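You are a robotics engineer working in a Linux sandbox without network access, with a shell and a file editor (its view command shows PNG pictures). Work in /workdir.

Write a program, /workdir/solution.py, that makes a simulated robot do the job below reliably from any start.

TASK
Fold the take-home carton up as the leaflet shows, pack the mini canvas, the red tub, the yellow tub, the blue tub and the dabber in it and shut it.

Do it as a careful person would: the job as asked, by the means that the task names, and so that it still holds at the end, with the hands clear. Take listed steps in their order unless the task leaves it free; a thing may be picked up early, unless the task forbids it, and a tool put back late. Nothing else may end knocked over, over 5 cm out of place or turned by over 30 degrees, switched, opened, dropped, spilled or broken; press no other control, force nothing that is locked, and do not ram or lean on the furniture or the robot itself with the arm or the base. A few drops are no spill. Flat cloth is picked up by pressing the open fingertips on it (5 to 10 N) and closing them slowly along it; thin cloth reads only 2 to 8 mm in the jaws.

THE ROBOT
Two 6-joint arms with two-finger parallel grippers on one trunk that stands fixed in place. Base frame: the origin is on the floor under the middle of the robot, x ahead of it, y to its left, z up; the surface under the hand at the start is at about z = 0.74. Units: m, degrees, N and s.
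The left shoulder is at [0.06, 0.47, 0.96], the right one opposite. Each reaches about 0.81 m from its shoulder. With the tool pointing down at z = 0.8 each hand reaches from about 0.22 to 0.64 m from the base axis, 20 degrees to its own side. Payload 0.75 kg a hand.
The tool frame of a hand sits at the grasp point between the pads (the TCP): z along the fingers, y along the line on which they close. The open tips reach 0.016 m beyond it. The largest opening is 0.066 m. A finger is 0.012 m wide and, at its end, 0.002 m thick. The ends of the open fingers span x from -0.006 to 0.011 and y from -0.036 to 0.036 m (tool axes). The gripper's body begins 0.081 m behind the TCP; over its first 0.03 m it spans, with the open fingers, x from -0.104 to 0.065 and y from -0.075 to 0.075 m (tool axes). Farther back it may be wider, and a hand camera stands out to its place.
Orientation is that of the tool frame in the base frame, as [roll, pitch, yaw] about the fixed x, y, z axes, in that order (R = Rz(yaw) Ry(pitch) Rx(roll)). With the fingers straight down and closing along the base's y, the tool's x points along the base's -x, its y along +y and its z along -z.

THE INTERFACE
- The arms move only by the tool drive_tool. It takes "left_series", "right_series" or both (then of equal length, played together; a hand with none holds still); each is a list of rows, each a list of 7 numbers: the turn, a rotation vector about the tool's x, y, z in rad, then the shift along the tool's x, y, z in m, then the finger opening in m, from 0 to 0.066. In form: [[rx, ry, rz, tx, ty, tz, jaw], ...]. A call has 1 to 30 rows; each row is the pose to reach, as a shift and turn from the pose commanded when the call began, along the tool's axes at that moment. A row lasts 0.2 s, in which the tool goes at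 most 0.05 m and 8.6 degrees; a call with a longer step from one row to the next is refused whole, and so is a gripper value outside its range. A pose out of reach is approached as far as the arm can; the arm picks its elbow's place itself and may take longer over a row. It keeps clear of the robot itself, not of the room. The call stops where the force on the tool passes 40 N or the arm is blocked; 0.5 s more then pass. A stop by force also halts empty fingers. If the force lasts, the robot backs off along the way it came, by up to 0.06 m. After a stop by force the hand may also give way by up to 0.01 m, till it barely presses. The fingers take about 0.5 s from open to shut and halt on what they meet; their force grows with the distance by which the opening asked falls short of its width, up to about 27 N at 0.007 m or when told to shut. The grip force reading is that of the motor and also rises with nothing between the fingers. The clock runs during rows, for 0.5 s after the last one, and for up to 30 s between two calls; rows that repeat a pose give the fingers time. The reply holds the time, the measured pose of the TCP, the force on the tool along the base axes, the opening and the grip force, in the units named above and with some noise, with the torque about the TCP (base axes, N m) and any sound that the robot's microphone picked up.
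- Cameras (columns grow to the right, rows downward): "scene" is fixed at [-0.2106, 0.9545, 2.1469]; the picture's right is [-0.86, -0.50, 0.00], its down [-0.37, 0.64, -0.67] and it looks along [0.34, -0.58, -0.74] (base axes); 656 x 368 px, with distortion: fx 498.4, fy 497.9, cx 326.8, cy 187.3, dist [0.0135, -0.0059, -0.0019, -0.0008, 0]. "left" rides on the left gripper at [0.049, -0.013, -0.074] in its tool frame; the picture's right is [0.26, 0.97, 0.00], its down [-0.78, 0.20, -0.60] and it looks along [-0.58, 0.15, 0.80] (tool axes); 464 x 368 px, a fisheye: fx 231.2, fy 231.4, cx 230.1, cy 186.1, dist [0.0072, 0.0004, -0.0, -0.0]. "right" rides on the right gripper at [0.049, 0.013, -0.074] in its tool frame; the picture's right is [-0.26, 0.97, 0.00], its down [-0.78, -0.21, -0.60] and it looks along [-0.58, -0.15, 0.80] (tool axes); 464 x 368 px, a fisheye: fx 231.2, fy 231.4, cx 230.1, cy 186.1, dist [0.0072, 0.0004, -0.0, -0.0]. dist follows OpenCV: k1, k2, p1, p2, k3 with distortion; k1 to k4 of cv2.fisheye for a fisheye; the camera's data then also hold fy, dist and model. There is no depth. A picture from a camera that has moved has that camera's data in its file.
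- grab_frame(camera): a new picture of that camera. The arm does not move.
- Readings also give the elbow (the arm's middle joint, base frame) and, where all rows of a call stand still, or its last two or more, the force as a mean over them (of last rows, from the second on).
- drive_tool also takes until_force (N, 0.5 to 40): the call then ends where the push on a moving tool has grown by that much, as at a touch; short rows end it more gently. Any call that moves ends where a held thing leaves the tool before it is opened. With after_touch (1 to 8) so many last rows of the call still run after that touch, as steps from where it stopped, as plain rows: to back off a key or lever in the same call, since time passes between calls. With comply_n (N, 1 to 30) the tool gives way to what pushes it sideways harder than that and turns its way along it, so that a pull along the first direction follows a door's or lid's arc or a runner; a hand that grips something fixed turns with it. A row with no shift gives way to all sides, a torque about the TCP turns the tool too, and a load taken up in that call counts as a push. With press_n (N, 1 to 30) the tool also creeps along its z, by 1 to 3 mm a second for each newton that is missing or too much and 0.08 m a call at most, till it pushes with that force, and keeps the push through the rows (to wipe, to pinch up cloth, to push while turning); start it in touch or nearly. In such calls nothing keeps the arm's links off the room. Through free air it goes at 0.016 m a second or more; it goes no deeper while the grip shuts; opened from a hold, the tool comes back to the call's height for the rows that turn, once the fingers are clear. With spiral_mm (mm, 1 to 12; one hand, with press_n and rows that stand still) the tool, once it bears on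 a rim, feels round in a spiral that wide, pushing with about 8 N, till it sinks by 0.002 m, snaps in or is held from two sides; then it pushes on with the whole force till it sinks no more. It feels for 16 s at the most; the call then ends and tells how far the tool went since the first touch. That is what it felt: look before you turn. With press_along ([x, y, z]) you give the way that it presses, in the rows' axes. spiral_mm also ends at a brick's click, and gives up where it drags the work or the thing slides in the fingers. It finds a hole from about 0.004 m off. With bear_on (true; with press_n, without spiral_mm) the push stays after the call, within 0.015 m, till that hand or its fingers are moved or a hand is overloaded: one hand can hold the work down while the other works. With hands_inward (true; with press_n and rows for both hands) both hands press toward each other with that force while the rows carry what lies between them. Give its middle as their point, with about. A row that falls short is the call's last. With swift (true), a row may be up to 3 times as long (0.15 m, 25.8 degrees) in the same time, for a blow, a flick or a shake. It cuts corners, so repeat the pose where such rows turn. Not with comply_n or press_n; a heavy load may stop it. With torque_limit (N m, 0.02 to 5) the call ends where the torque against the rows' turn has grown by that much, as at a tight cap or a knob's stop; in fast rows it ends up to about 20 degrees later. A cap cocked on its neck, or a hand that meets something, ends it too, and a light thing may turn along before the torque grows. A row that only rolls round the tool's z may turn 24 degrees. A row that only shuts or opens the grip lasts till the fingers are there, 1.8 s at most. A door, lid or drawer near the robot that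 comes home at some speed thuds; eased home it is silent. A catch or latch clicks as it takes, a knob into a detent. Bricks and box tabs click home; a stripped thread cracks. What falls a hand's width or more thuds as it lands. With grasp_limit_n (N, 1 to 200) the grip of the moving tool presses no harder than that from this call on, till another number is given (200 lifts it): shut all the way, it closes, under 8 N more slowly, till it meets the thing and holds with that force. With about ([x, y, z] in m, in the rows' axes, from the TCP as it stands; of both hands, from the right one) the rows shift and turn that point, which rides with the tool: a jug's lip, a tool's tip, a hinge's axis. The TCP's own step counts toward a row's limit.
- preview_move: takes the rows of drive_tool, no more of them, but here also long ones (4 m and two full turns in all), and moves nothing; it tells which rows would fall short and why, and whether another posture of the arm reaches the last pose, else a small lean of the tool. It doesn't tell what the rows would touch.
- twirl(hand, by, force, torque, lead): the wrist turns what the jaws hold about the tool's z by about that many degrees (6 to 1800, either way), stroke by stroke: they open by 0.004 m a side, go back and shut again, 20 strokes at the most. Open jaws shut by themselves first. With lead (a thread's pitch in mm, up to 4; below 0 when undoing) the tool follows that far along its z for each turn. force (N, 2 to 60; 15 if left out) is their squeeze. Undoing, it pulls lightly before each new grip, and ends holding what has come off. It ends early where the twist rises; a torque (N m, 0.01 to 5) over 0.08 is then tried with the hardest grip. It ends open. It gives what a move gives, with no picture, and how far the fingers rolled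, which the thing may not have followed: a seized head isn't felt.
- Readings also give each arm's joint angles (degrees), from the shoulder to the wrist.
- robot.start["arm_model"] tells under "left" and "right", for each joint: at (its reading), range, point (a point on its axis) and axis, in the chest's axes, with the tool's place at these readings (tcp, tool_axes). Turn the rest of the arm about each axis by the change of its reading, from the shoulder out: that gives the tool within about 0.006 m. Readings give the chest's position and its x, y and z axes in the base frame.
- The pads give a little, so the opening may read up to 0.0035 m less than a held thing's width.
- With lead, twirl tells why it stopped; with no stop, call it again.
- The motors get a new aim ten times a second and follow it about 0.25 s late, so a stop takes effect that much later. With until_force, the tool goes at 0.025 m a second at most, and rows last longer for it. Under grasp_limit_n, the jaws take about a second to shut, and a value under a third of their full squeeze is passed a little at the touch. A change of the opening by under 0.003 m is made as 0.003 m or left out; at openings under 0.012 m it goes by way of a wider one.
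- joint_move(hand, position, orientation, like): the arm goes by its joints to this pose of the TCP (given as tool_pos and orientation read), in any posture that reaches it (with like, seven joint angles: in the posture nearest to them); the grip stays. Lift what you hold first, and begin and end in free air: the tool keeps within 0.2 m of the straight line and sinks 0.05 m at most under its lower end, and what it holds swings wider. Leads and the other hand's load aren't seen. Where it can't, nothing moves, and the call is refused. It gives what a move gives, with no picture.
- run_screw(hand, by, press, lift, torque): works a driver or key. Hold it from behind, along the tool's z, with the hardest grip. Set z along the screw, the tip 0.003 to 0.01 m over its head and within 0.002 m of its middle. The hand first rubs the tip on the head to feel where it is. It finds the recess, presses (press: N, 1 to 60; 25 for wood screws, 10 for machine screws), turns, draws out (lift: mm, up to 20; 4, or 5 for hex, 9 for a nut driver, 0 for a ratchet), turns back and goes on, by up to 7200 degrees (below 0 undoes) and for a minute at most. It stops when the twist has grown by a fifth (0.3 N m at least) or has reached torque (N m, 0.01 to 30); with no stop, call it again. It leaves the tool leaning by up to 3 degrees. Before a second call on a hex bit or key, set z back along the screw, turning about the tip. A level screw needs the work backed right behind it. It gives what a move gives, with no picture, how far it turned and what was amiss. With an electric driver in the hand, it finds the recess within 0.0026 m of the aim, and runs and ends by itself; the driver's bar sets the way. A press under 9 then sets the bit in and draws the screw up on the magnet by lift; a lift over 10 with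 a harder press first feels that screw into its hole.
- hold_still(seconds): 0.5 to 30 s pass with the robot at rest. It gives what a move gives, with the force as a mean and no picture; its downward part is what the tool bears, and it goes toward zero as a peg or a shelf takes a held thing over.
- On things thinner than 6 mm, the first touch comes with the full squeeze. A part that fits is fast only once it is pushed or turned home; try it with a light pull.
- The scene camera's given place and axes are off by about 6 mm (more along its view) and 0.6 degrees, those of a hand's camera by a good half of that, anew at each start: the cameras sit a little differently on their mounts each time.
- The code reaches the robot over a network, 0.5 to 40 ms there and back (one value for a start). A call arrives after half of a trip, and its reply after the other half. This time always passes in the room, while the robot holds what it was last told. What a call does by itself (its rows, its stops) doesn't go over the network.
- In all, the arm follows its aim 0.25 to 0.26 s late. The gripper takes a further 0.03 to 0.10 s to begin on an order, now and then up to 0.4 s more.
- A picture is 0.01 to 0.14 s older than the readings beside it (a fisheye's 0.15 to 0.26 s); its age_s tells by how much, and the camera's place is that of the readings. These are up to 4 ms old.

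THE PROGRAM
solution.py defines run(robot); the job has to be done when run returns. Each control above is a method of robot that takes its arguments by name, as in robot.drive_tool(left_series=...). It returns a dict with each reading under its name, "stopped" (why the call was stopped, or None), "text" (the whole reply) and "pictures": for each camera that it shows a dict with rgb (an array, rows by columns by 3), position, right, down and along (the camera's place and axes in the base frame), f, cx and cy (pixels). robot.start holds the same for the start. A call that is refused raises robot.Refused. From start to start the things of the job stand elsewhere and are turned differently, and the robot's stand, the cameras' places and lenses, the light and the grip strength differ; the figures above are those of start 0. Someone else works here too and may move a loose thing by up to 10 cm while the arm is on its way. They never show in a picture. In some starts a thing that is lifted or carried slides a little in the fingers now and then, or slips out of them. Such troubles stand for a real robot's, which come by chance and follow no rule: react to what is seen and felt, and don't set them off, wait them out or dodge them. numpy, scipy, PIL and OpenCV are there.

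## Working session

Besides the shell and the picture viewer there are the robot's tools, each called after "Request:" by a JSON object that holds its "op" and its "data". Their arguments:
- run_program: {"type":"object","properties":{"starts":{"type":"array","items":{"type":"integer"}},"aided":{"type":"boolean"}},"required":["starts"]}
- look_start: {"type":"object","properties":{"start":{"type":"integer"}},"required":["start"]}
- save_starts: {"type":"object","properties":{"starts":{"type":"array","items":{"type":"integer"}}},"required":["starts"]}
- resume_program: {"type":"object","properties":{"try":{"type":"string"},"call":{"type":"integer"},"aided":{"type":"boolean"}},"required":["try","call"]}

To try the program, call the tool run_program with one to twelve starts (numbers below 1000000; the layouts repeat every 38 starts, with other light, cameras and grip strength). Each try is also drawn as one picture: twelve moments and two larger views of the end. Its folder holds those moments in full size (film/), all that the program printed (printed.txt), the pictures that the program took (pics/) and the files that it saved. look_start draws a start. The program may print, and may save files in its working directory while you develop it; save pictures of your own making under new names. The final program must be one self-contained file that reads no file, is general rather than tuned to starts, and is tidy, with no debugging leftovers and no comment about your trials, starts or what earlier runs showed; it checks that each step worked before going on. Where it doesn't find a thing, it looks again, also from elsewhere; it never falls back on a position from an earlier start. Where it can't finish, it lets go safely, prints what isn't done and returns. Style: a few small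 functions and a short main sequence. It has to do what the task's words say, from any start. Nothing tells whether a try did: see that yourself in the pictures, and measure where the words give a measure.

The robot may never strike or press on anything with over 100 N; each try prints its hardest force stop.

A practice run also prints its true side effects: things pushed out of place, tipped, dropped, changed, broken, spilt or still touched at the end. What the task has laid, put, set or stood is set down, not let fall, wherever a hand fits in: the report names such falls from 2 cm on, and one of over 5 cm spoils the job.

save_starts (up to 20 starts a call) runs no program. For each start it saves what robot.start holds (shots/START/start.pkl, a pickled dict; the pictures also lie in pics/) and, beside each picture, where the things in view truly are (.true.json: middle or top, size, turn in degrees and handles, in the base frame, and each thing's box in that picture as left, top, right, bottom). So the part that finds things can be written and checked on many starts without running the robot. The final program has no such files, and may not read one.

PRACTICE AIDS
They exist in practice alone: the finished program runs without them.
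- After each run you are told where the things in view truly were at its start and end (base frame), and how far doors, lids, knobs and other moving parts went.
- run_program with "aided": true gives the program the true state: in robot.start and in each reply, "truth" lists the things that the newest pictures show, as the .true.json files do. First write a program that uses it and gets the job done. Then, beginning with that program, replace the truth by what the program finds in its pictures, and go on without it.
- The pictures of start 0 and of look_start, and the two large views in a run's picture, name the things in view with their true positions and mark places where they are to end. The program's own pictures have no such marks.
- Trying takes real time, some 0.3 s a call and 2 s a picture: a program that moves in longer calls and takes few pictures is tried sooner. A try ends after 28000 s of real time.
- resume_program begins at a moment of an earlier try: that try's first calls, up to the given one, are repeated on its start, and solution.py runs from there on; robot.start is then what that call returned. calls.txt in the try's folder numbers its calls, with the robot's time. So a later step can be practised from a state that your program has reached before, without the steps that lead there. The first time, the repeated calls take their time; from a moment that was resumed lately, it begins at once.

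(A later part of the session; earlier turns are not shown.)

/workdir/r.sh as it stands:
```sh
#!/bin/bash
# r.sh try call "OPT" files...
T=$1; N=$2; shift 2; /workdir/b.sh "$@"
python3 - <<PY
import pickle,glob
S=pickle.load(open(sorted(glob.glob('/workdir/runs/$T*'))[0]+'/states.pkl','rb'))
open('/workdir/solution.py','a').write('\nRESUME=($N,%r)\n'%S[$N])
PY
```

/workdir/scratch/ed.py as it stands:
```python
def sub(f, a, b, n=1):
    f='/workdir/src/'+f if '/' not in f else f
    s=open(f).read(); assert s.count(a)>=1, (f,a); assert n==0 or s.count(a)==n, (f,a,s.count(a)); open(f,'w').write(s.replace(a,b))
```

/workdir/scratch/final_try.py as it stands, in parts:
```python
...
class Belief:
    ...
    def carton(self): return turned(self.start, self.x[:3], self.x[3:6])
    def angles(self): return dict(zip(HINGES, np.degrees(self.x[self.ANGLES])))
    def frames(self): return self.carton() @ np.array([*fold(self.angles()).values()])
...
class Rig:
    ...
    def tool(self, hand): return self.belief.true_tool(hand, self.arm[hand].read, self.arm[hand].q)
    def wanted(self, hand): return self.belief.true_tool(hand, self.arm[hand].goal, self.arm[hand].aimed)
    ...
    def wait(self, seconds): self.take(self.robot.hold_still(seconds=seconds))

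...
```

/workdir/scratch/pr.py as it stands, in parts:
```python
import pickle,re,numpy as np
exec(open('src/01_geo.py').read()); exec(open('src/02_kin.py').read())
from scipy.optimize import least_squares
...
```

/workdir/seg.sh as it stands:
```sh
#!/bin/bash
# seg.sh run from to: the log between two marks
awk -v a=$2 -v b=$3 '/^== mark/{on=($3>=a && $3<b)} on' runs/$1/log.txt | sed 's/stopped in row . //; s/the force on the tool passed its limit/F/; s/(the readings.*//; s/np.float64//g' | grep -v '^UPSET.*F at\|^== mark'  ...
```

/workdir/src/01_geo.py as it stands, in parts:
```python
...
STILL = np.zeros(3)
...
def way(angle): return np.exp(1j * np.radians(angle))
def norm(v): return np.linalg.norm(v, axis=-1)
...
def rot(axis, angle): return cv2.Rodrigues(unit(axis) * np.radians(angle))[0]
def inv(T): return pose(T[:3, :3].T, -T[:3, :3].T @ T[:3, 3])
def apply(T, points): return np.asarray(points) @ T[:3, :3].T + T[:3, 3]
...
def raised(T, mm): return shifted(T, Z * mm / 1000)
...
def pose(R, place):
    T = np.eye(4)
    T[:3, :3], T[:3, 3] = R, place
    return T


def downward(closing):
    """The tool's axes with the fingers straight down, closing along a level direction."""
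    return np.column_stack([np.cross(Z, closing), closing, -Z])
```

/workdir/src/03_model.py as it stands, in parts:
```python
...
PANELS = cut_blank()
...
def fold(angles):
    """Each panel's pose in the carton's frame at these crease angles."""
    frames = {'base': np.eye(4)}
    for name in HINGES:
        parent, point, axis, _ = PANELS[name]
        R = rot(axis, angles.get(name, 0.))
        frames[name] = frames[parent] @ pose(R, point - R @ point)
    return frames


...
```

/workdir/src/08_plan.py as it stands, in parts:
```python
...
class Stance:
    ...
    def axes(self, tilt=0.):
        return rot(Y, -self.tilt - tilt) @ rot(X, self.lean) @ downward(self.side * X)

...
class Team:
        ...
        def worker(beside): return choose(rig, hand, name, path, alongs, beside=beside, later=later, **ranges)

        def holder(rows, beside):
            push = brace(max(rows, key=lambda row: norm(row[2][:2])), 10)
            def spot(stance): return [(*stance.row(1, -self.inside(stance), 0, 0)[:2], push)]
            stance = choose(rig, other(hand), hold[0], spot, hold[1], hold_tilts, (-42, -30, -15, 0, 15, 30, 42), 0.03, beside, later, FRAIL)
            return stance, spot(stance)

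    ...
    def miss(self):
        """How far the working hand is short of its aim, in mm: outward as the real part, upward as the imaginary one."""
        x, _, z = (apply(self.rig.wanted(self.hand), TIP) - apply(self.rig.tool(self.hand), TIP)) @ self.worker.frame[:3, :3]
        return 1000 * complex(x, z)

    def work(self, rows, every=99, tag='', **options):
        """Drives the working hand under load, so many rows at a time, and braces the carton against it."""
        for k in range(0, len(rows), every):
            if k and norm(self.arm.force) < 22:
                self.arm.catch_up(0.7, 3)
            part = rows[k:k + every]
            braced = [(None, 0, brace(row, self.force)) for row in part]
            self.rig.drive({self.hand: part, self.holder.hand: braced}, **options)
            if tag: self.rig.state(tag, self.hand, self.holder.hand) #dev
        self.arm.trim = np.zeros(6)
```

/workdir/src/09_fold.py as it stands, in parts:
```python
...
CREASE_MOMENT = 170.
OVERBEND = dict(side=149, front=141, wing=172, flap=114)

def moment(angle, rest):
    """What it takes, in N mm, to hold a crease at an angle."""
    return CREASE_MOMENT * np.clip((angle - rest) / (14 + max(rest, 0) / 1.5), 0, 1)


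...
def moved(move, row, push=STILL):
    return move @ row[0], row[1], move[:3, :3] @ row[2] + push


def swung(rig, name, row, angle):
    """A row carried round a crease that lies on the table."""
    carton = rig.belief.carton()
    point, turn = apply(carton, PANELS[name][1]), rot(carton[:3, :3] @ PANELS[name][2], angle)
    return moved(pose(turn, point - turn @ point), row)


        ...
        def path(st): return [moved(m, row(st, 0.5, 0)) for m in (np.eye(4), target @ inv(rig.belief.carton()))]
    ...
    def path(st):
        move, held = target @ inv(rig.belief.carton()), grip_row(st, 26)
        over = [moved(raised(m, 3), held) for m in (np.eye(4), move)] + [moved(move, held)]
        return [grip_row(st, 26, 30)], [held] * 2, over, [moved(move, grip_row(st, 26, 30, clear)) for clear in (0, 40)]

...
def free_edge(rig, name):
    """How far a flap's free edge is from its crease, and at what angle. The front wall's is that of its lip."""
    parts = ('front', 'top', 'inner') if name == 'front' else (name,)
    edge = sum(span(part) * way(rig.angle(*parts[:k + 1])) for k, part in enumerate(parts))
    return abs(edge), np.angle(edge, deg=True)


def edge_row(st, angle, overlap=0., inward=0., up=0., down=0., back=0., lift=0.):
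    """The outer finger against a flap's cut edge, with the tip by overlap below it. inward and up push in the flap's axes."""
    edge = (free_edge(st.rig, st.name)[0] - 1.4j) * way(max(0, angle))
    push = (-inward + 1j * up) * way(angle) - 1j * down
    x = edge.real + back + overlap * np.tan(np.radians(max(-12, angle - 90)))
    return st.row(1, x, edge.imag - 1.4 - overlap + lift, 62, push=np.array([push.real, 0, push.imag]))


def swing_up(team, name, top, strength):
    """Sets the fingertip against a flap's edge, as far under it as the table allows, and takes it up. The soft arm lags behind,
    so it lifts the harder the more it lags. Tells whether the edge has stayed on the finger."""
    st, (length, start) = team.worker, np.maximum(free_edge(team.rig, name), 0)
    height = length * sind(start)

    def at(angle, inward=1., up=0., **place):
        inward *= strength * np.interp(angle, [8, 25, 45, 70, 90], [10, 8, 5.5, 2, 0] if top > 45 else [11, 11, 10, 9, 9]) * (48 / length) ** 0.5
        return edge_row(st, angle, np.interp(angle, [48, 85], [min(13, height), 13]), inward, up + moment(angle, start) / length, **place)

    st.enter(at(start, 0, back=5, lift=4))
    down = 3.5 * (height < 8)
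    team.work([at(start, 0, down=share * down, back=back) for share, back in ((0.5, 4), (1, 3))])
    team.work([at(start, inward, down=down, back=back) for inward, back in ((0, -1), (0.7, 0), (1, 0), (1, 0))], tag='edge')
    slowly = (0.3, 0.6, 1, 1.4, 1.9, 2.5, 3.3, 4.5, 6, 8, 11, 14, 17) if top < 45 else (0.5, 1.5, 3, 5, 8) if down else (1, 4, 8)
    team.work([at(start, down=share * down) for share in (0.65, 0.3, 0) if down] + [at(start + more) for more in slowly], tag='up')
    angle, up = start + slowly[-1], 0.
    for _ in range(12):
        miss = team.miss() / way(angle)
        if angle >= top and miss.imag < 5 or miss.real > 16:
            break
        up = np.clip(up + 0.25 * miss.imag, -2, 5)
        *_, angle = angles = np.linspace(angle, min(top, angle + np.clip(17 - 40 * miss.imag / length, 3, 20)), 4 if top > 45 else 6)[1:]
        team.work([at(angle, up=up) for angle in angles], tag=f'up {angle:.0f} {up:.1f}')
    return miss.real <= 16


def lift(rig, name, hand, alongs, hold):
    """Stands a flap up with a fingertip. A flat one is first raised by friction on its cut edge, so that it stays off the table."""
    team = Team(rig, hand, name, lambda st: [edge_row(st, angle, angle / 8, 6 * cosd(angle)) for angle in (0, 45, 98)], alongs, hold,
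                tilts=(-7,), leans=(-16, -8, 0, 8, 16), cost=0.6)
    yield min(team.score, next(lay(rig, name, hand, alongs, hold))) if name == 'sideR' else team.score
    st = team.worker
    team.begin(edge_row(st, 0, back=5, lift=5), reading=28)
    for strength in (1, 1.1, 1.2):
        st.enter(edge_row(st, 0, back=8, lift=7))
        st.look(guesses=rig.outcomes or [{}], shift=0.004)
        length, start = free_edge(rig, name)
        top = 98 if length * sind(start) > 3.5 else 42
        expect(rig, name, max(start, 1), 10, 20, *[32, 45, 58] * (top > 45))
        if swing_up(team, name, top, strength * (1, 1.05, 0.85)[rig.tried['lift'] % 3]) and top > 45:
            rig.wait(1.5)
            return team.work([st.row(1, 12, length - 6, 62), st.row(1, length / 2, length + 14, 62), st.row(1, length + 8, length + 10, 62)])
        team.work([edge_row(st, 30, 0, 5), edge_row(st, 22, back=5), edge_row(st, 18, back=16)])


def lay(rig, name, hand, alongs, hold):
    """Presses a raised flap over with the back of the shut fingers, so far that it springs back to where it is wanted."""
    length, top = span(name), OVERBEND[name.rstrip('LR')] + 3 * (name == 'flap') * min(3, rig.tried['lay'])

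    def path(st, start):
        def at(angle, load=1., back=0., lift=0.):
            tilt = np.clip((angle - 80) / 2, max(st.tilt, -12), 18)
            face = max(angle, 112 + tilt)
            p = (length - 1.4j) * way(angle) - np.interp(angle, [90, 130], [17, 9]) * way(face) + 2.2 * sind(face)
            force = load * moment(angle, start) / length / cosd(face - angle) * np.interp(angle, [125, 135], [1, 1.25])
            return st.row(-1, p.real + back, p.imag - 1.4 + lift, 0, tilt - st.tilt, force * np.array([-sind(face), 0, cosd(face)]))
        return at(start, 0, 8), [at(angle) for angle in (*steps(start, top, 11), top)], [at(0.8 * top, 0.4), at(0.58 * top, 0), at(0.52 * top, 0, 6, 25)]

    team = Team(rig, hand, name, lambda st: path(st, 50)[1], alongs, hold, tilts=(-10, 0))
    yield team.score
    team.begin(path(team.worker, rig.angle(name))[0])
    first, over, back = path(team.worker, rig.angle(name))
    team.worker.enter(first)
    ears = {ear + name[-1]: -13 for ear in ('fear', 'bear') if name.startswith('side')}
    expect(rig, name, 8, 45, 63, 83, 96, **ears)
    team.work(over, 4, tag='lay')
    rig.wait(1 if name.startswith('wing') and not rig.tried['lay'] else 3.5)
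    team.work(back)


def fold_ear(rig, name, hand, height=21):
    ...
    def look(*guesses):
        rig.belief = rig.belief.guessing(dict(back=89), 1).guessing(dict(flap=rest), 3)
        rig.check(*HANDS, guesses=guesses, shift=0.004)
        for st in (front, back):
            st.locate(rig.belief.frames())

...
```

```bash
cd /workdir && cat dev/raw.py; ls dev scratch | head -150; tail -30 solution.py | cut -c1-220; W=200 ./seg.sh 045_start3 0 140 | head -90
```

```text
import numpy as np, cv2
from scipy.spatial.transform import Rotation
np.set_printoptions(suppress=True, precision=1, linewidth=200)
ims = []
def R(r, h): return Rotation.from_euler('xyz', r[h + '_orientation'], degrees=True).as_matrix()
def say(r, tag):
    t = {x['name'].replace('take-home ', '').replace('carton ', ''): x for x in r.get('truth') or []}
    c = t.get('carton', {})
    print(tag, *[f"{h[0]} {np.array(r[h + '_tool_pos']) * 1000} F{np.array(r[h + '_wrist_force'])} {r[h + '_finger_gap'] * 1000:.1f}/{r[h + '_grasp_force']:.0f}" for h in ('right', 'left')],
          {n: round(t[n]['now']) for n in t if 'side' in n and 'now' in t[n]}, c.get('centre'), c.get('yaw'), c.get('tilt'), r.get('stopped') or '', [l for l in r['text'].split('\n') if 'heard' in l] or '')
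def snap(robot, tag):
    pair = [robot.grab_frame(camera=c)['pictures'][c]['rgb'][::-1, ::-1, ::-1].copy() for c in ('right', 'left')]
    cv2.putText(pair[0], tag, (4, 16), 0, .6, (0, 255, 255), 2)
    ims.append(np.vstack(pair)); cv2.imwrite('snaps.jpg', np.hstack(ims))
def move(robot, r, h, d, jaw=0., turn=(0, 0, 0), n=3, **kw):
    M = R(r, h).T
    return robot.drive_tool(**{h + '_series': [[*(M @ np.radians(turn) * k / n).tolist(), *(M @ np.array(d) / 1000 * k / n).tolist(), jaw] for k in range(1, n + 1)]}, **kw)
dev:
act1.py
act10.py
act11.py
act2.py
act3.py
act4.py
act5.py
act6.py
act7.py
act8.py
act9.py
cam0.py
core0.py
e1.py
e2.py
e3.py
e4.py
e5.py
e6.py
e7.py
e8.py
e9.py
el.py
eye1.py
f1.py
f2.py
f3.py
f4.py
f5.py
f6.py
f7.py
f8.py
g1.py
g2.py
g3.py
g4.py
g5.py
g6.py
geo1.py
h1.py
h2.py
i0.py
i1.py
i2.py
i3.py
j1.py
k1.py
k2.py
kin0.py
lab0.py
lab1.py
lab2.py
m1.py
model0.py
p1.py
p2.py
p3.py
p4.py
probe.py
raw.py
rig1.py
rig2.py
t_ear.py
t_look.py
t_score.py
t_seat.py
t_shut.py
t_start.py
track0.py
track1.py
view0.py
which.py

scratch:
09_jam.py
a.jpg
a.png
armfit.py
armfit2.py
b.png
batch0.txt
batch1.txt
batch2.txt
batch3.txt
batch4.txt
batch5.txt
batch6.txt
batch7.txt
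batch8.txt
batch9.txt
bg1.sh
bg1.txt
bundle.py
conv.py
downs.py
ears.py
ed.py
edge.py
el.py
ev.py
ev0.txt
ev1.txt
final_try.py
fing.py
fing2.py
flatfit.py
fm.py
fm2.py
full1.txt
geo.py
heal.py
hold.py
holds.py
home.py
home2.py
l.png
lay.py
lays.py
lib.py
lift.sh
lifts.py
looks.py
lv.py
m.png
marks
meanblank.npy
mend2.py
nw.py
o.txt
o1.txt
out1.txt
p1.py
p2.py
p3.py
p4.py
placed.py
pr.py
pr2.py
r.png
rd.py
rect.py
reg.py
rl.py
roll.sh
roll2.sh
sf.py
st.py
survey.pkl
t.py
import numpy as np, cv2
from scipy.spatial.transform import Rotation
np.set_printoptions(suppress=True, precision=1, linewidth=200)
ims = []
def R(r, h): return Rotation.from_euler('xyz', r[h + '_orientation'], degrees=True).as_matrix()
def say(r, tag):
    t = {x['name'].replace('take-home ', '').replace('carton ', ''): x for x in r.get('truth') or []}
    c = t.get('carton', {})
    print(tag, *[f"{h[0]} {np.array(r[h + '_tool_pos']) * 1000} F{np.array(r[h + '_wrist_force'])} {r[h + '_finger_gap'] * 1000:.1f}/{r[h + '_grasp_force']:.0f}" for h in ('right', 'left')],
          {n: round(t[n]['now']) for n in t if 'side' in n and 'now' in t[n]}, c.get('centre'), c.get('yaw'), c.get('tilt'), r.get('stopped') or '', [l for l in r['text'].split('\n') if 'heard' in l] or '')
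def snap(robot, tag):
    pair = [robot.grab_frame(camera=c)['pictures'][c]['rgb'][::-1, ::-1, ::-1].copy() for c in ('right', 'left')]
    cv2.putText(pair[0], tag, (4, 16), 0, .6, (0, 255, 255), 2)
    ims.append(np.vstack(pair)); cv2.imwrite('snaps.jpg', np.hstack(ims))
def move(robot, r, h, d, jaw=0., turn=(0, 0, 0), n=3, **kw):
    M = R(r, h).T
    return robot.drive_tool(**{h + '_series': [[*(M @ np.radians(turn) * k / n).tolist(), *(M @ np.array(d) / 1000 * k / n).tolist(), jaw] for k in range(1, n + 1)]}, **kw)
def run(robot):
    r = robot.start; say(r, 'start'); snap(robot, 'start')
    for a in (15, -30, 30, -30, 15):
        r = move(robot, r, 'right', [0, 0, 0], turn=(a, 0, 0), n=4); say(r, 'lean')
    snap(robot, 'leaned')
    r = move(robot, r, 'left', [0, 0, -30]); say(r, 'press')
    for k in range(6):
        r = move(robot, r, 'right', [0, 0, 20]); say(r, 'up')
        if k in (1, 3, 5): snap(robot, 'up')
 here -39.2; (0,0,0) -39.1 (-1,0,0) -7.1 (-1,-1,0) -3.5 (0,-1,0) -20.3 (-1,-1,-1) 3.4 (-1,0,-1) 0.1 (0,-1,-1) -2.2 (0,0,-1) -5.2 (-1,-2,-1) 5.3
MOVE slide [ 0.428 -0.15 ] -5
 stances front r along 95 lean 0 tilt 0 side -1 score 14.3; back l along -104 lean 0 tilt 0 side 1 score 14.4;
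 see 9 rl 0.94 0.87x85 0.94x261 
 see 18 lr 0.95 0.95x204 0.95x324 
  -> 18 t=25 [ 0.432 -0.148] -8
ACT sideR lift 5.7
 stances sideR r along -15 lean 0 tilt -7 side 1 score 7.0; sideR l along 15 lean -42 tilt 15 side -1 score 5.7;
 see 21 rl 0.90 0.83x160 0.90x399 
 see 27 r 0.82 0.82x161 
 see 30 r 0.85 0.85x138 
 #34 edge | r [108 -14  4] e[-1 1 0] F[17 2 2] gap 64.4/8 | hold 35 | | [0.436, -0.153, 0.741] -8.0 0
   !! 35 stopped in row 16 (left hand): F at 40 N ; 
 see 42 lr 0.94 0.95x122 0.94x388 
  -> 42 t=50 [ 0.435 -0.153] -8
ACT sideR lift 3.4
 stances sideR r along -15 lean 8 tilt -7 side 1 score 6.9; sideR l along 15 lean -42 tilt 15 side 1 score 3.4;
 see 45 rl 0.93 0.90x159 0.93x320 
 see 49 r 0.91 0.91x152 
 see 52 r 0.87 0.87x137 
 #56 edge | r [108 -11  5] e[-1 -1 0] F[13 -3 7] gap 64.7/8 | hold 24 | | [0.438, -0.161, 0.741] -9.0 0
 #57 up | r [76 -5 10] e[-30  6 -9] F[13 4 4] gap 66.1/0 | hold 28 | | [0.434, -0.164, 0.741] -11.0 0
 see 61 r 0.86 0.86x135 
 #65 edge | r [108 -16  5] e[-1 -6 1] F[13 -4 8] gap 64.7/8 | hold 24 | | [0.435, -0.164, 0.741] -11.0 0
 #66 up | r [99 -23  6] e[-8 -12 -13] F[25 4 -4] gap 64.7/8 | hold 25 | | [0.427, -0.165, 0.741] -14.0 0
 #67 up 26 2.4 | r [59 1 10] e[-44 12 -16] F[12 7 0] gap 62.3/0 | hold 25 | | [0.431, -0.163, 0.741] -14.0 0
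 see 71 r 0.86 0.86x141 
 #75 edge | r [107 -14  5] e[-2 -3 1] F[22 4 8] gap 64.7/8 | hold 24 | | [0.432, -0.162, 0.741] -14.0 0
 #76 up | r [96 -22  6] e[-11 -11 -12] F[25 3 -4] gap 64.7/8 | hold 23 | | [0.421, -0.162, 0.741] -18.0 0
 #77 up 27 2.0 | r [93 -24 13] e[-10 -13 -14] F[28 5 -3] gap 65.0/9 | hold 24 | sideR=6 | [0.42, -0.163, 0.741] -18.0 0
 see 82 lr 0.91 0.93x181 0.91x335 
  -> 82 t=98 [ 0.411 -0.156] -18
 here -0.4; (0,0,0) -39.2 (-1,0,0) -6.3 (-1,-1,0) -2.8 (0,-1,0) -19.5 (-1,-1,-1) 3.3 (-1,0,-1) 1.0 (0,-1,-1) -1.4 (0,0,-1) -4.3 (-1,-2,-1) 5.3
MOVE slide [ 0.428 -0.15 ] -5
 stances front r along 95 lean 15 tilt 0 side -1 score 13.1; back l along -104 lean 0 tilt 0 side -1 score 14.3;
 see 85 rl 0.90 0.89x89 0.90x200 
 see 94 lr 0.93 0.91x134 0.93x246 
  -> 94 t=120 [ 0.43 -0.15] -6
ACT sideR lift 4.7
 stances sideR r along -15 lean 0 tilt -7 side -1 score 5.5; sideR l along 15 lean -42 tilt 15 side 1 score 5.8;
 see 97 rl 0.95 0.94x136 0.95x301 
 see 101 r 0.95 0.95x136 
 see 104 r 0.93 0.93x121 
 #108 edge | r [109 -17  4] e[-0 -2 0] F[9 -4 8] gap 63.8/6 | hold 30 | sideR=-0 | [0.435, -0.16, 0.741] -6.0 0
 #109 up | r [104 -24  8] e[-3 -9 -10] F[29 7 -4] gap 64.7/9 | hold 32 | sideR=4 | [0.431, -0.162, 0.741] -8.0 0
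 #110 up 27 2.2 | r [101 -27 17] e[-3 -11 -9] F[31 7 -3] gap 65.0/9 | hold 31 | sideR=15 | [0.43, -0.163, 0.741] -8.0 0
 #111 up 39 3.7 | r [97 -29 27] e[-2 -13 -8] F[29 6 -1] gap 64.4/8 | hold 35 | sideR=27 | [0.429, -0.164, 0.741] -9.0 0
 #112 up 42 4.8 | r [95 -28 31] e[-2 -13 -6] F[28 4 1] gap 64.4/8 | hold 35 | sideR=32 | [0.429, -0.164, 0.741] -9.0 0
 see 116 r 0.93 0.93x121 
 #120 edge | r [109 -20  4] e[1 -5 0] F[11 -3 12] gap 63.5/6 | hold 26 | sideR=8 | [0.43, -0.164, 0.741] -9.0 0
 #121 up | r [106 -23  5] e[0 -7 -6] F[25 8 -1] gap 64.4/8 | hold 26 | | [0.429, -0.165, 0.741] -9.0 0
 #122 up 29 1.4 | r [102 -24 17] e[-0 -9 -3] F[24 8 -1] gap 64.1/6 | hold 28 | sideR=24 | [0.428, -0.166, 0.741] -10.0 0
 #123 up 44 1.9 | r [96 -24 27] e[2 -9 -4] F[22 5 0] gap 64.1/6 | hold 25 | sideR=37 | [0.428, -0.166, 0.741] -10.0 0
 #124 up 58 2.8 | r [88 -23 36] e[2 -8 -1] F[19 5 4] gap 63.5/4 | hold 29 | sideR=54 | [0.428, -0.166, 0.741] -10.0 0
 #125 up 73 3.3 | r [65 -19 31] e[-8 -4 -10] F[18 6 -2] gap 63.2/4 | hold 26 | sideR=82 | [0.428, -0.166, 0.741] -10.0 0
 #126 up 93 1.9 | r [52 -18 30] e[-7 -3 -11] F[17 9 -4] gap 63.2/4 | hold 28 | sideR=111 | [0.428, -0.166, 0.741] -10.0 0
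 #127 up 98 -0.2 | r [52 -18 30] e[-5 -3 -11] F[15 9 -3] gap 62.9/3 | hold 25 | | [0.428, -0.166, 0.741] -10.0 0
 see 133 lr 0.89 0.93x185 0.89x339 
  -> 133 t=164 [ 0.427 -0.16 ] -10 sideR=62(61)
ACT sideR lay 8.1
 stances sideR r along -60 lean 8 tilt -10 side -1 score 12.0; sideR l along 60 lean -42 tilt 15 side 1 score 8.1;
 see 136 rl 0.90 0.84x142 0.90x311 
 see 139 r 0.86 0.86x144 
 #142 lay | r [101 -60 44] e[2 -5 8] F[9 3 8] gap 0.0/24 | hold 24 | sideR=78 | [0.429, -0.172, 0.741] -11.0 0
 #143 lay | r [61 -56 28] e[-3 -1 -1] F[8 2 8] gap 0.0/24 | hold 26 | sideR=137 fearR=-3 bearR=-3 | [0.429, -0.172, 0.741] -12.0 0
 #144 lay | r [62 -55 23] e[2 0 -0] F[7 -0 16] gap 0.0/24 | hold 20 | sideR=142 fearR=-14 bearR=-14 | [0.429, -0.172, 0.741] -12.0 0
 see 150 lr 0.32 0.22x206 0.32x342 bearL-5 sideR-21 fearR-4
UPSET 150 the carton does not look as expected
 see 157 lr 0.40 0.28x85 0.44x209 sideR+5 fearR-4 bearR-4 mm+168 yaw+59
 see 160 lr 0.17 0.11x9 0.17x173 back-8 sideR-8 fearR-4 bearR-4 mm+126 yaw+25
 see 163 lr 0.17 0.15x113 0.18x209 sideR+11 fearR-4 bearR-4 mm+206 yaw+42
 see 166 lr 0.30 0.00x0 0.30x188 back-4 fearR-4 bearR-4 mm+38 yaw+64
GAVEUP the carton can't be made out
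```

```bash
cd /workdir && W=190 ./seg.sh 045_start12 440 600 | head -120; cat scratch/lifts.py
```

```text
ACT wingR lift 4.9
 stances wingR l along 220 lean 0 tilt -7 side -1 score 6.4; wingR r along 205 lean 15 tilt 30 side -1 score 4.9;
 see 443 lr 0.91 0.89x88 0.91x206 
 see 445 l 0.90 0.90x82 
 see 448 l 0.92 0.92x78 
 #452 edge | l [96 223  6] e[-0 3 1] F[16 1 10] gap 65.6/8 | hold 23 | sideR=89 | [0.373, -0.131, 0.742] -1.0 0
 #453 up | l [89 231  7] e[-5 11 -10] F[28 -7 -3] gap 65.9/8 | hold 20 | | [0.377, -0.127, 0.742] 2.0 0
 #454 up 28 1.9 | l [83 236  9] e[-8 15 -14] F[28 -7 -4] gap 65.9/8 | hold 20 | wingR=2 | [0.377, -0.126, 0.742] 4.0 0
 #455 up 37 4.0 | l [80 237 12] e[-8 17 -17] F[27 -5 -5] gap 65.6/8 | hold 20 | wingR=6 | [0.377, -0.126, 0.742] 4.0 0
 see 459 l 0.90 0.90x83 
 #463 edge | l [94 222  7] e[-2 2 1] F[12 5 9] gap 65.6/9 | hold 24 | wingR=0 | [0.377, -0.126, 0.742] 4.0 0
 #464 up | l [86 230  8] e[-8 10 -9] F[24 -6 -2] gap 65.0/8 | hold 17 | | [0.38, -0.123, 0.742] 7.0 0
 #465 up 30 1.5 | l [79 234  9] e[-12 14 -16] F[25 -5 -5] gap 65.0/8 | hold 18 | | [0.381, -0.123, 0.741] 9.0 0
 see 469 l 0.90 0.90x79 mm+13
 #473 edge | l [94 222  7] e[-2 2 1] F[23 -5 8] gap 65.9/9 | hold 18 | | [0.382, -0.123, 0.742] 9.0 0
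 #474 up | l [82 231  8] e[-12 10 -9] F[24 -4 -2] gap 65.9/8 | hold 18 | | [0.387, -0.121, 0.742] 14.0 0
 #475 up 32 1.2 | l [76 234  8] e[-14 13 -17] F[24 -5 -4] gap 65.9/8 | hold 17 | | [0.39, -0.121, 0.741] 16.0 0
 see 480 lr 0.92 0.94x99 0.92x215 mm+14
  -> 480 t=616 [ 0.374 -0.124] 14
ACT wingR lift 5.5
 stances wingR l along 220 lean -8 tilt -7 side -1 score 7.0; wingR r along 190 lean 30 tilt 0 side 1 score 5.5;
 see 483 lr 0.85 0.92x106 0.85x230 
 see 486 l 0.88 0.88x94 
 see 489 l 0.89 0.89x85 
 #493 edge | l [94 215  4] e[-2 0 -0] F[20 -4 6] gap 65.6/10 | hold 31 | | [0.39, -0.117, 0.742] 16.0 0
 #494 up | l [88 228  5] e[-6 12 -11] F[21 -3 -4] gap 65.3/8 | hold 25 | | [0.398, -0.109, 0.742] 21.0 0
 #495 up 27 2.1 | l [31 212  9] e[-60 -4 -13] F[4 -6 -1] gap 62.1/0 | hold 17 | | [0.41, -0.115, 0.742] 20.0 0
 see 499 l 0.87 0.87x81 mm+19
 #503 edge | l [92 221  4] e[-4 5 -0] F[19 -1 10] gap 65.0/6 | hold 22 | | [0.41, -0.114, 0.742] 22.0 0
 #504 up | l [85 230  5] e[-9 13 -11] F[22 -4 -3] gap 65.3/8 | hold 17 | | [0.414, -0.108, 0.742] 25.0 0
 #505 up 28 2.0 | l [81 234  6] e[-11 18 -16] F[21 -1 -6] gap 65.6/9 | hold 23 | | [0.416, -0.106, 0.742] 27.0 0
 see 509 l 0.86 0.86x87 mm+28 yaw-6
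WRONG 509 {'mm': 28}
 #513 edge | l [95 219  6] e[-1 3 1] F[18 4 11] gap 65.3/9 | hold 20 | | [0.418, -0.106, 0.742] 27.0 0
 #514 up | l [84 230  6] e[-10 14 -10] F[21 -3 -1] gap 65.0/7 | hold 19 | | [0.424, -0.099, 0.742] 32.0 0
 #515 up 32 1.5 | l [78 236  6] e[-12 19 -17] F[21 -3 -4] gap 65.0/8 | hold 17 | | [0.427, -0.096, 0.741] 34.0 0
 see 520 lr 0.62 0.62x249 0.38x136 mm+36 yaw-8
WRONG 520 {'mm': 36}
  -> 520 t=666 [ 0.385 -0.106] 28
 here -7.3; (0,0,0) 1.8 (-1,0,0) 3.6 (-1,-1,0) 2.8 (-1,0,-1) -24.4 (-1,0,1) 2.0 (-1,1,0) 7.2
MOVE carry [ 0.37  -0.115] -1
 stances sideL r along 20 lean -8 tilt 0 side -1 score 14.4;
 see 522 r 0.36 0.36x80 top+9 inner-8 mm+36 yaw-8
 see 522 r 0.72 0.72x65 top+9 inner-8 mm+27
WRONG 522 {'mm': 27}
 see 530 lr 0.13 0.16x37 0.11x123 top+9 mm+80 yaw-35
UPSET 530 the carton does not look as expected
 see 537 lr 0.82 0.82x124 0.82x278 top+9 inner-8 mm+15
  -> 537 t=691 [ 0.43  -0.081] 32 top=90(81) inner=90(98)
ACT wingR lift 2.1
 stances wingR l along 220 lean 0 tilt -7 side 1 score 5.3; wingR r along 205 lean 30 tilt 15 side -1 score 2.1;
 see 540 lr 0.90 0.85x127 0.90x229 mm+10
 see 542 l 0.84 0.84x127 mm+9
 see 545 l 0.82 0.82x109 mm+8
 #549 edge | l [96 220  5] e[-1 1 1] F[12 1 12] gap 64.0/6 | hold 28 | sideL=92 | [0.445, -0.08, 0.742] 34.0 0
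 #550 up | l [93 229  8] e[-2 8 -9] F[19 -9 -6] gap 65.0/8 | hold 24 | wingR=3 | [0.449, -0.073, 0.742] 36.0 0
 #551 up 27 1.9 | l [91 232 12] e[-2 12 -11] F[18 -8 -8] gap 65.0/8 | hold 29 | wingR=9 | [0.45, -0.07, 0.742] 37.0 0
 #552 up 36 4.1 | l [89 235 17] e[-1 14 -11] F[19 -2 -7] gap 65.3/8 | hold 25 | wingR=16 | [0.451, -0.069, 0.742] 38.0 0
 #553 up 42 5.0 | l [28 226 21] e[-58  5 -11] F[1 -10 -5] gap 61.4/0 | hold 14 | wingR=1 | [0.462, -0.075, 0.742] 38.0 0
 see 557 l 0.81 0.81x107 mm+21 yaw-5
 #561 edge | l [97 222  6] e[1 2 1] F[15 -1 13] gap 64.3/6 | hold 13 | | [0.461, -0.076, 0.742] 38.0 0
 #562 up | l [89 232  7] e[-6 11 -9] F[18 -6 -5] gap 64.6/7 | hold 18 | | [0.464, -0.069, 0.742] 41.0 0
 #563 up 28 1.8 | l [88 233 12] e[-4 12 -11] F[20 -9 -5] gap 65.0/8 | hold 20 | wingR=9 | [0.464, -0.068, 0.742] 41.0 0
 #564 up 38 3.8 | l [86 235 16] e[-2 14 -13] F[20 -7 -8] gap 65.3/8 | hold 24 | wingR=14 | [0.465, -0.066, 0.742] 42.0 0
 #565 up 42 5.0 | l [76 236 18] e[-11 15 -14] F[18 -7 -6] gap 64.6/7 | hold 19 | wingR=16 | [0.462, -0.07, 0.742] 43.0 0
 see 569 l 0.83 0.83x109 mm+25 yaw-6
WRONG 569 {'mm': 25}
 #573 edge | l [99 222  6] e[3 2 2] F[16 -5 16] gap 64.3/6 | hold 12 | wingR=4 | [0.462, -0.07, 0.742] 43.0 0
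 #574 up | l [93 226  7] e[-2 6 -3] F[16 -9 -2] gap 64.6/6 | hold 16 | | [0.463, -0.067, 0.742] 44.0 0
 #575 up 27 0.7 | l [89 232 10] e[-3 12 -9] F[14 -7 -6] gap 64.6/6 | hold 19 | wingR=9 | [0.465, -0.062, 0.742] 46.0 0
 #576 up 37 2.5 | l [88 234 15] e[-1 13 -11] F[14 -4 -8] gap 64.6/6 | hold 18 | wingR=15 | [0.465, -0.061, 0.742] 46.0 0
 #577 up 46 4.7 | l [86 234 20] e[1 14 -11] F[16 -3 -7] gap 65.0/6 | hold 20 | wingR=23 | [0.465, -0.06, 0.742] 46.0 0
 #578 up 54 5.0 | l [83 234 25] e[3 13 -8] F[17 -6 -3] gap 65.0/6 | hold 18 | wingR=32 | [0.465, -0.06, 0.742] 46.0 0
 #579 up 64 5.0 | l [81 233 29] e[7 13 -6] F[17 -4 -1] gap 65.0/7 | hold 17 | wingR=38 | [0.465, -0.06, 0.742] 46.0 0
 #580 up 72 5.0 | l [78 232 31] e[10 12 -4] F[17 -2 2] gap 65.0/7 | hold 18 | wingR=42 | [0.465, -0.061, 0.742] 46.0 0
 #581 up 78 5.0 | l [76 231 32] e[12 11 -2] F[16 -0 4] gap 65.0/7 | hold 17 | wingR=47 | [0.465, -0.061, 0.742] 46.0 0
 #582 up 83 5.0 | l [48 226 34] e[-13  6 -0] F[8 1 3] gap 63.4/2 | hold 18 | wingR=98 | [0.465, -0.061, 0.742] 46.0 0
 #583 up 98 1.8 | l [47 225 33] e[-6 5 -0] F[7 -2 6] gap 63.0/2 | hold 18 | | [0.465, -0.061, 0.742] 46.0 0
 see 589 lr 0.85 0.82x179 0.85x287 mm+22 yaw-4
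  -> 589 t=754 [ 0.442 -0.073] 43 wingR=57(55)
ACT wingR lay 2.8
 stances wingR l along 280 lean -8 tilt -10 side 1 score 11.7; wingR r along 175 lean 42 tilt 0 side 1 score 2.8;
 see 592 lr 0.81 0.81x139 0.81x242 mm+13
 see 594 l 0.80 0.80x142 mm+13
 #597 lay | l [98 272 32] e[-1 -3 5] F[4 -1 -0] gap 0.0/18 | hold 25 | wingR=84 | [0.465, -0.058, 0.742] 47.0 0
 #598 lay | l [71 273 23] e[2 -2 -3] F[7 3 6] gap 0.0/18 | hold 29 | wingR=134 | [0.467, -0.053, 0.742] 48.0 0
 #599 lay | l [61 275  9] e[5 0 2] F[4 7 21] gap 0.0/17 | hold 23 | wingR=172 | [0.468, -0.051, 0.742] 49.0 0
 #600 lay | l [61 275  9] e[5 0 2] F[5 8 21] gap 0.0/17 | hold 23 | | [0.468, -0.051, 0.742] 49.0 0
 see 606 lr 0.89 0.84x143 0.89x303 mm+11
  -> 606 t=776 [ 0.459 -0.06 ] 48 wingR=95(97)
import re,sys,glob
run=sys.argv[1]
for f in sorted(glob.glob(f'runs/{run}_start*/log.txt'),key=lambda f:int(re.search(r'start(\d+)',f)[1])):
    k=re.search(r'start(\d+)',f)[1]; name=None; out=[]; cur=None; ang={}
    for l in open(f):
        if l.startswith(('ACT','MOVE')):
            w=l.split(); name=w[1] if w[2]=='lift' else None
            if name: out.append([name,'',[]])
        if not name: continue
        if l.startswith(' stances'): out[-1][1]=re.search(r'lean (-?\d+) tilt -?\d+ side (-?\d)',l).expand(r'\1/\2')
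        for n,v in re.findall(r'(\w+)=(-?\d+)',l) if l.startswith(' #') else []: ang[n]=int(v)
        m=re.match(r' #\d+ (edge|up) ?(\d*).*?e\[ *(-?\d+) +(-?\d+) +(-?\d+)\]',l)
        if m:
            a=ang.get(name,0)
            if m[1]=='edge': out[-1][2].append([a,int(m[5]),[]])
            else: out[-1][2][-1][2].append(a)
        if l.startswith('UPSET'): out[-1][2].append('UP')
    print('==',k)
    for n,s,t in out:
        if len(sys.argv)>2 and n not in sys.argv[2:]: continue
        print('  ',n,s,' | '.join(x if x=='UP' else f"{x[0]}(z{x[1]}):"+','.join(map(str,x[2][:3]+x[2][3:][-1:])) for x in t))
```

```bash
cd /workdir && cat scratch/ed.py && python3 - <<'EOF'
import sys; sys.path.insert(0,'scratch')
from ed import sub
sub('01_geo.py', '''def downward(closing):''', '''def about(point, axis, angle):
    turn = rot(axis, angle)
    return pose(turn, point - turn @ point)


def downward(closing):''')
sub('03_model.py', '''        R = rot(axis, angles.get(name, 0.))
        frames[name] = frames[parent] @ pose(R, point - R @ point)
''', '''        frames[name] = frames[parent] @ about(point, axis, angles.get(name, 0.))
''')
sub('09_fold.py', '''    point, turn = apply(carton, PANELS[name][1]), rot(carton[:3, :3] @ PANELS[name][2], angle)
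    return moved(pose(turn, point - turn @ point), row)
''', '''    return moved(carton @ about(*PANELS[name][1:3], angle) @ inv(carton), row)
''')
sub('09_fold.py', 'OVERBEND = dict(side=149, front=141, wing=172, flap=114)', 'OVERBEND = dict(sideR=149, sideL=145, front=141, wingR=172, wingL=172, flap=114)')
sub('09_fold.py', "OVERBEND[name.rstrip('LR')] + 3", "OVERBEND[name] + 3")
sub('09_fold.py', '''    rig.wait(1 if name.startswith('wing') and not rig.tried['lay'] else 3.5)
    team.work(back)
''', '''    rig.wait(1 if name.startswith('wing') and not rig.tried['lay'] else 3.5)
    team.work(back, tag='off')
    team.shake_off()
''')
sub('08_plan.py', '''    def work(self, rows, every=99''', '''    def skew(self):
        """By how much a push has to lean along the crease to aim at the holding hand, so that it does not turn the carton."""
        x, y, _ = (apply(self.rig.tool(self.holder.hand), TIP) - apply(self.rig.tool(self.hand), TIP)) @ self.worker.frame[:3, :3]
        return y / abs(x)

    def shake_off(self):
        """Rocks the working hand and lifts it further, for as long as the card clings to its fingers."""
        for _ in range(4):
            if norm(self.arm.force) < 12 and abs(self.miss()) < 8:
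                break
            T = self.rig.wanted(self.hand)
            rocked = [about(apply(T, TIP), self.worker.frame[:3, 0], angle) @ T for angle in (12, -12, 0)]
            self.work([(at, self.arm.jaw, STILL) for at in (*rocked, raised(T, 15))], tag='SHAKE')

    def work(self, rows, every=99''')
sub('09_fold.py', '''def edge_row(st, angle, overlap=0., inward=0., up=0., down=0., back=0., lift=0.):
    """The outer finger against a flap's cut edge, with the tip by overlap below it. inward and up push in the flap's axes."""
    edge = (free_edge(st.rig, st.name)[0] - 1.4j) * way(max(0, angle))
    push = (-inward + 1j * up) * way(angle) - 1j * down
''', '''def edge_row(st, angle, overlap=0., inward=0., up=0., down=0., back=0., lift=0., lag=0., skew=0.):
    """The outer finger against a flap's cut edge, with the tip by overlap below it. inward and up push in the axes of the flap,
    which is short of its angle by lag."""
    edge = (free_edge(st.rig, st.name)[0] - 1.4j) * way(max(0, angle))
    push = (-inward + 1j * up) * way(angle - lag) - 1j * down
''')
sub('09_fold.py', "62, push=np.array([push.real, 0, push.imag]))", "62, push=np.array([push.real, -skew * push.real, push.imag]))")
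sub('09_fold.py', "inward, up + moment(angle, start) / length, **place)", "inward, up + moment(angle, start) / length, skew=team.skew(), **place)")
sub('09_fold.py', '''        miss = team.miss() / way(angle)
        if angle >= top and miss.imag < 5 or miss.real > 16:
            break
        up = np.clip(up + 0.25 * miss.imag, -2, 5)
        *_, angle = angles = np.linspace(angle, min(top, angle + np.clip(17 - 40 * miss.imag / length, 3, 20)), 4 if top > 45 else 6)[1:]
        team.work([at(angle, up=up) for angle in angles], tag=f'up {angle:.0f} {up:.1f}')
    return miss.real <= 16
''', '''        miss = team.miss() / way(angle)
        if angle >= top and miss.imag < 5 or miss.real > 21:
            break
        up, lag = np.clip(up + 0.2 * miss.imag, -2, 4), np.clip(np.degrees(miss.imag / length), 0, 25)
        *_, angle = angles = np.linspace(angle, min(top, angle + np.clip(17 - 0.7 * lag, 3, 20)), 4 if top > 45 else 6)[1:]
        team.work([at(angle, up=up, lag=lag) for angle in angles], tag=f'up {angle:.0f} {up:.1f} {lag:.0f}')
    return miss.real <= 21
''')
sub('09_fold.py', '''        st.look(guesses=rig.outcomes or [{}], shift=0.004)
        length, start = free_edge''', '''        st.look(guesses=rig.outcomes or [{}], shift=0.01 if rig.outcomes else 0.004)
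        length, start = free_edge''')
EOF
./r.sh 045_start12 440 "dict(log=1,until=1700,upto='wingL')"
```

```text
def sub(f, a, b, n=1):
    f='/workdir/src/'+f if '/' not in f else f
    s=open(f).read(); assert s.count(a)>=1, (f,a); assert n==0 or s.count(a)==n, (f,a,s.count(a)); open(f,'w').write(s.replace(a,b))
```

Request:
{"op": "resume_program", "data": {"try": "045_start12", "call": 440, "aided": true}}

```text
start 12: the program ran to its end; ended at 694 s after 102 calls; force stops 1, the hardest at 40 N; side effects: none; picture: runs/048_start12/film.png
truly, at the start (base frame, m): take-home carton middle [0.402, -0.095, 0.741], turned 15.0 degrees; mini canvas middle [0.394, -0.395, 0.754], turned 9.0 degrees; take-home carton inside top [0.401, -0.093, 0.743], turned 15.0 degrees; red tub middle [0.346, 0.372, 0.756], turned -106.0 degrees; yellow tub middle [0.415, 0.352, 0.756], turned -66.0 degrees; blue tub middle [0.484, 0.333, 0.756], turned -26.0 degrees; dabber middle [0.407, -0.509, 0.754], turned 99.0 degrees; take-home carton lid middle [0.342, 0.134, 0.741], turned to -0.0 degrees (shut 90.0, open 0.0); take-home carton left lid wing middle [0.239, 0.11, 0.741], turned to 0.0 degrees (shut 90.0, open 0.0); take-home carton back wall middle [0.371, 0.022, 0.741], turned to -0.0 degrees (shut 90.0, open 0.0); take-home carton lid flap middle [0.314, 0.241, 0.741], turned to 0.0 degrees (shut 90.0, open 0.0); take-home carton right lid wing middle [0.444, 0.163, 0.741], turned to 0.0 degrees (shut 90.0, open 0.0); take-home carton left back ear middle [0.26, -0.008, 0.741], turned to 0.0 degrees (shut 90.0, open 0.0); take-home carton right back ear middle [0.483, 0.05, 0.741], turned to 0.0 degrees (shut 90.0, open 0.0); take-home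 carton left side middle [0.29, -0.124, 0.741], turned to 0.0 degrees (shut 90.0, open 0.0); take-home carton left front ear middle [0.321, -0.243, 0.741], turned to -0.0 degrees (shut 90.0, open 0.0)
truly, at the end (base frame, m): take-home carton middle [0.366, -0.114, 0.742], turned 11.0 degrees; mini canvas middle [0.368, -0.422, 0.754], turned 17.0 degrees; take-home carton inside top [0.365, -0.112, 0.743], turned 11.0 degrees; red tub middle [0.346, 0.372, 0.756], turned -106.0 degrees; yellow tub middle [0.415, 0.352, 0.756], turned -66.0 degrees; blue tub middle [0.484, 0.333, 0.756], turned -26.0 degrees; dabber middle [0.396, -0.533, 0.754], turned 107.0 degrees; take-home carton left back ear middle [0.284, -0.038, 0.766], turned to 97.2 degrees (shut 90.0, open 0.0); take-home carton back wall middle [0.342, 0.005, 0.742], turned to -0.0 degrees (shut 90.0, open 0.0); take-home carton right lid wing middle [0.402, 0.138, 0.76], turned to 95.6 degrees (shut 90.0, open 0.0); take-home carton lid middle [0.319, 0.118, 0.741], turned to 0.0 degrees (shut 90.0, open 0.0); take-home carton right back ear middle [0.412, -0.011, 0.766], turned to 94.5 degrees (shut 90.0, open 0.0); take-home carton left lid wing middle [0.215, 0.101, 0.742], turned to 0.2 degrees (shut 90.0, open 0.0); take-home carton lid flap middle [0.298, 0.227, 0.742], turned to 0.1 degrees (shut 90.0, open 0.0); take-home carton left side middle [0.275, -0.132, 0.766], turned to 88.9 degrees (shut 90.0, open 0.0); tub board middle [0.425, 0.358, 0.749], turned -106.0 degrees
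truly, parts that move: take-home carton lid turns from 90 (shut) to 0 (open) degrees: -0 at the start, -0.3 to 9.1 on the way, 0 at the end; take-home carton left lid wing turns from 90 (shut) to 0 (open) degrees: 0 at the start, 0 to 0.2 on the way, 0.2 at the end; take-home carton back wall turns from 90 (shut) to 0 (open) degrees: -0 at the start, -0.3 to 2.9 on the way, -0 at the end; take-home carton lid flap turns from 90 (shut) to 0 (open) degrees: 0 at the start, 0 to 0.1 on the way, 0.1 at the end; take-home carton right lid wing turns from 90 (shut) to 0 (open) degrees: 0 at the start, -0.1 to 172 on the way, 95.6 at the end; take-home carton left back ear turns from 90 (shut) to 0 (open) degrees: 0 at the start, -43.9 to 172 on the way, 97.2 at the end; take-home carton right back ear turns from 90 (shut) to 0 (open) degrees: 0 at the start, -0.4 to 172 on the way, 94.5 at the end; take-home carton left side turns from 90 (shut) to 0 (open) degrees: 0 at the start, 0 to 150.7 on the way, 88.9 at the end
```

```bash
cd /workdir && cut -c1-190 runs/048_start12/log.txt
```

```text
== mark 440 wingR
ACT wingR lift 4.9
 stances wingR l along 220 lean 0 tilt -7 side -1 score 6.4; wingR r along 205 lean 15 tilt 30 side -1 score 4.9;
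 see 443 lr 0.91 0.89x87 0.91x204 
 see 445 l 0.89 0.89x82 
 see 448 l 0.92 0.92x77 
 #452 edge | l [95 221  6] e[-1 1 1] F[17 0 10] gap 65.6/9 | hold 26 | sideR=89 | [0.372, -0.13, 0.742] -1.0 0
 #453 up | l [88 228  7] e[-6  8 -10] F[25 -4 -4] gap 65.3/9 | hold 23 | | [0.373, -0.127, 0.742] 1.0 0
 #454 up 29 1.4 10 | l [84 231 13] e[-7 10 -10] F[29 -7 -5] gap 65.3/9 | hold 19 | wingR=9 | [0.372, -0.126, 0.742] 2.0 0
 #455 up 40 2.5 8 | l [79 232 15] e[-8 11 -15] F[29 -6 -5] gap 65.3/8 | hold 23 | wingR=12 | [0.37, -0.126, 0.742] 3.0 0
 #456 up 42 3.7 8 | l [76 230 16] e[-10  9 -15] F[21 2 -6] gap 65.3/8 | hold 22 | | [0.366, -0.127, 0.742] 3.0 0
 see 460 l 0.92 0.92x79 
 #464 edge | l [96 223  6] e[-1 3 1] F[16 5 11] gap 65.6/7 | hold 20 | wingR=0 | [0.365, -0.128, 0.742] 2.0 0
 #465 up | l [85 228  7] e[-9  7 -10] F[26 -5 -2] gap 65.9/9 | hold 19 | | [0.362, -0.127, 0.741] 4.0 0
 #466 up 30 1.3 9 | l [80 229 13] e[-11  8 -11] F[27 -5 -5] gap 65.9/8 | hold 19 | wingR=8 | [0.36, -0.128, 0.742] 5.0 0
 #467 up 42 2.1 6 | l [71 228 14] e[-15  8 -17] F[26 -5 -5] gap 65.6/7 | hold 20 | wingR=10 | [0.355, -0.129, 0.742] 6.0 0
 see 471 l 0.91 0.91x73 
 #475 edge | l [94 222  6] e[-2 2 1] F[19 4 10] gap 65.6/8 | hold 15 | wingR=0 | [0.354, -0.13, 0.741] 6.0 0
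   !! 476 stopped in row 16 (left hand): the arm was blocked (hand on something outside); 
UPSET 476 stopped in row 16 (left hand): the arm was blocked (hand on something outside); the commanded pose is now the measured one
 see 483 lr 0.89 0.91x118 0.89x311 top+9 inner-8
  -> 483 t=620 [ 0.358 -0.133] 9 top=90(81) inner=90(98)
== mark 483 wingR
ACT wingR lift 1.9
 stances wingR l along 220 lean 0 tilt -7 side 1 score 8.1; wingR r along 190 lean 42 tilt -15 side 1 score 1.9;
 see 486 lr 0.84 0.81x126 0.84x238 
 see 490 l 0.82 0.82x120 
 see 493 l 0.80 0.80x109 
 #497 edge | l [94 220  5] e[-2 -0 0] F[14 6 8] gap 65.9/8 | hold 36 | | [0.354, -0.124, 0.742] 7.0 0
 #498 up | l [91 227  9] e[-3 7 -8] F[26 -4 -5] gap 65.9/9 | hold 33 | wingR=5 | [0.359, -0.12, 0.742] 9.0 0
 #499 up 28 1.3 9 | l [90 229 15] e[-2 9 -9] F[26 -4 -6] gap 65.9/9 | hold 35 | wingR=13 | [0.36, -0.119, 0.742] 10.0 0
 #500 up 38 2.6 10 | l [86 229 24] e[-2 9 -6] F[25 -3 -2] gap 65.9/9 | hold 34 | wingR=28 | [0.36, -0.119, 0.742] 10.0 0
 #501 up 42 3.3 4 | l [86 229 26] e[-1 9 -6] F[25 -2 0] gap 65.9/8 | hold 33 | wingR=30 | [0.36, -0.119, 0.742] 10.0 0
 see 505 l 0.83 0.83x107 
 #509 edge | l [96 224  6] e[1 4 1] F[15 6 12] gap 65.0/7 | hold 30 | wingR=8 | [0.361, -0.118, 0.742] 10.0 0
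 #510 up | l [94 225  6] e[1 5 -4] F[22 -5 -1] gap 65.9/8 | hold 29 | | [0.361, -0.118, 0.742] 10.0 0
 #511 up 31 0.9 6 | l [92 226 16] e[2 6 -3] F[21 -4 -2] gap 65.6/8 | hold 29 | wingR=23 | [0.362, -0.118, 0.742] 10.0 0
 #512 up 45 1.5 5 | l [88 227 23] e[4 7 -3] F[22 -8 -1] gap 65.3/7 | hold 27 | wingR=35 | [0.362, -0.117, 0.742] 11.0 0
 #513 up 57 2.5 7 | l [82 227 31] e[5 7 0] F[20 -6 2] gap 64.6/5 | hold 24 | wingR=49 | [0.362, -0.117, 0.742] 11.0 0
 #514 up 70 3.3 6 | l [60 220 30] e[-9 0 -3] F[13 -6 0] gap 63.7/3 | hold 26 | wingR=85 | [0.362, -0.117, 0.742] 11.0 0
 #515 up 87 1.9 0 | l [52 220 30] e[-7 -0 -4] F[13 -8 0] gap 63.4/3 | hold 23 | wingR=105 | [0.362, -0.117, 0.742] 11.0 0
 #516 up 98 0.5 0 | l [50 219 29] e[-4 -0 -4] F[13 -9 -0] gap 63.4/3 | hold 24 | wingR=110 | [0.362, -0.117, 0.742] 11.0 0
 see 522 lr 0.88 0.85x156 0.88x291 mm+9
  -> 522 t=666 [ 0.369 -0.118] 11 wingR=63(61)
== mark 522 wingR
ACT wingR lay 4.2
 stances wingR l along 295 lean -8 tilt -10 side 1 score 8.0; wingR r along 175 lean 42 tilt 0 side 1 score 4.2;
 see 525 lr 0.80 0.75x151 0.80x282 mm+7
 see 527 l 0.75 0.75x147 
 #530 lay | l [96 294 32] e[2 4 4] F[7 -4 0] gap 0.0/18 | hold 20 | wingR=90 | [0.365, -0.113, 0.742] 11.0 0
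 #531 lay | l [70 293 24] e[4 3 1] F[7 -1 5] gap 0.0/18 | hold 25 | wingR=136 | [0.365, -0.112, 0.742] 11.0 0
 #532 lay | l [61 293 10] e[6 3 2] F[1 5 26] gap 0.0/18 | hold 23 | wingR=172 | [0.365, -0.112, 0.742] 11.0 0
 #534 off | l [99 296 42] e[-4 6 -9] F[-2 1 -3] gap 0.0/18 | hold 21 | wingR=97 | [0.366, -0.112, 0.742] 11.0 0
 #535 SHAKE | l [101 296 58] e[-2 6 -8] F[-1 1 -4] gap 0.0/18 | hold 21 | | [0.366, -0.112, 0.742] 11.0 0
 #536 SHAKE | l [100 297 74] e[-3 7 -8] F[-0 2 -5] gap 0.0/18 | hold 19 | | [0.366, -0.112, 0.742] 11.0 0
 #537 SHAKE | l [101 295 89] e[-3 5 -8] F[1 2 -5] gap 0.0/18 | hold 19 | | [0.366, -0.112, 0.742] 11.0 0
 #538 SHAKE | l [101 295 103] e[-3 5 -9] F[-1 1 -5] gap 0.0/18 | hold 21 | | [0.366, -0.112, 0.742] 11.0 0
 see 542 lr 0.87 0.83x142 0.87x332 
  -> 542 t=693 [ 0.37  -0.112] 11 wingR=94(96)
== mark 542 end
```

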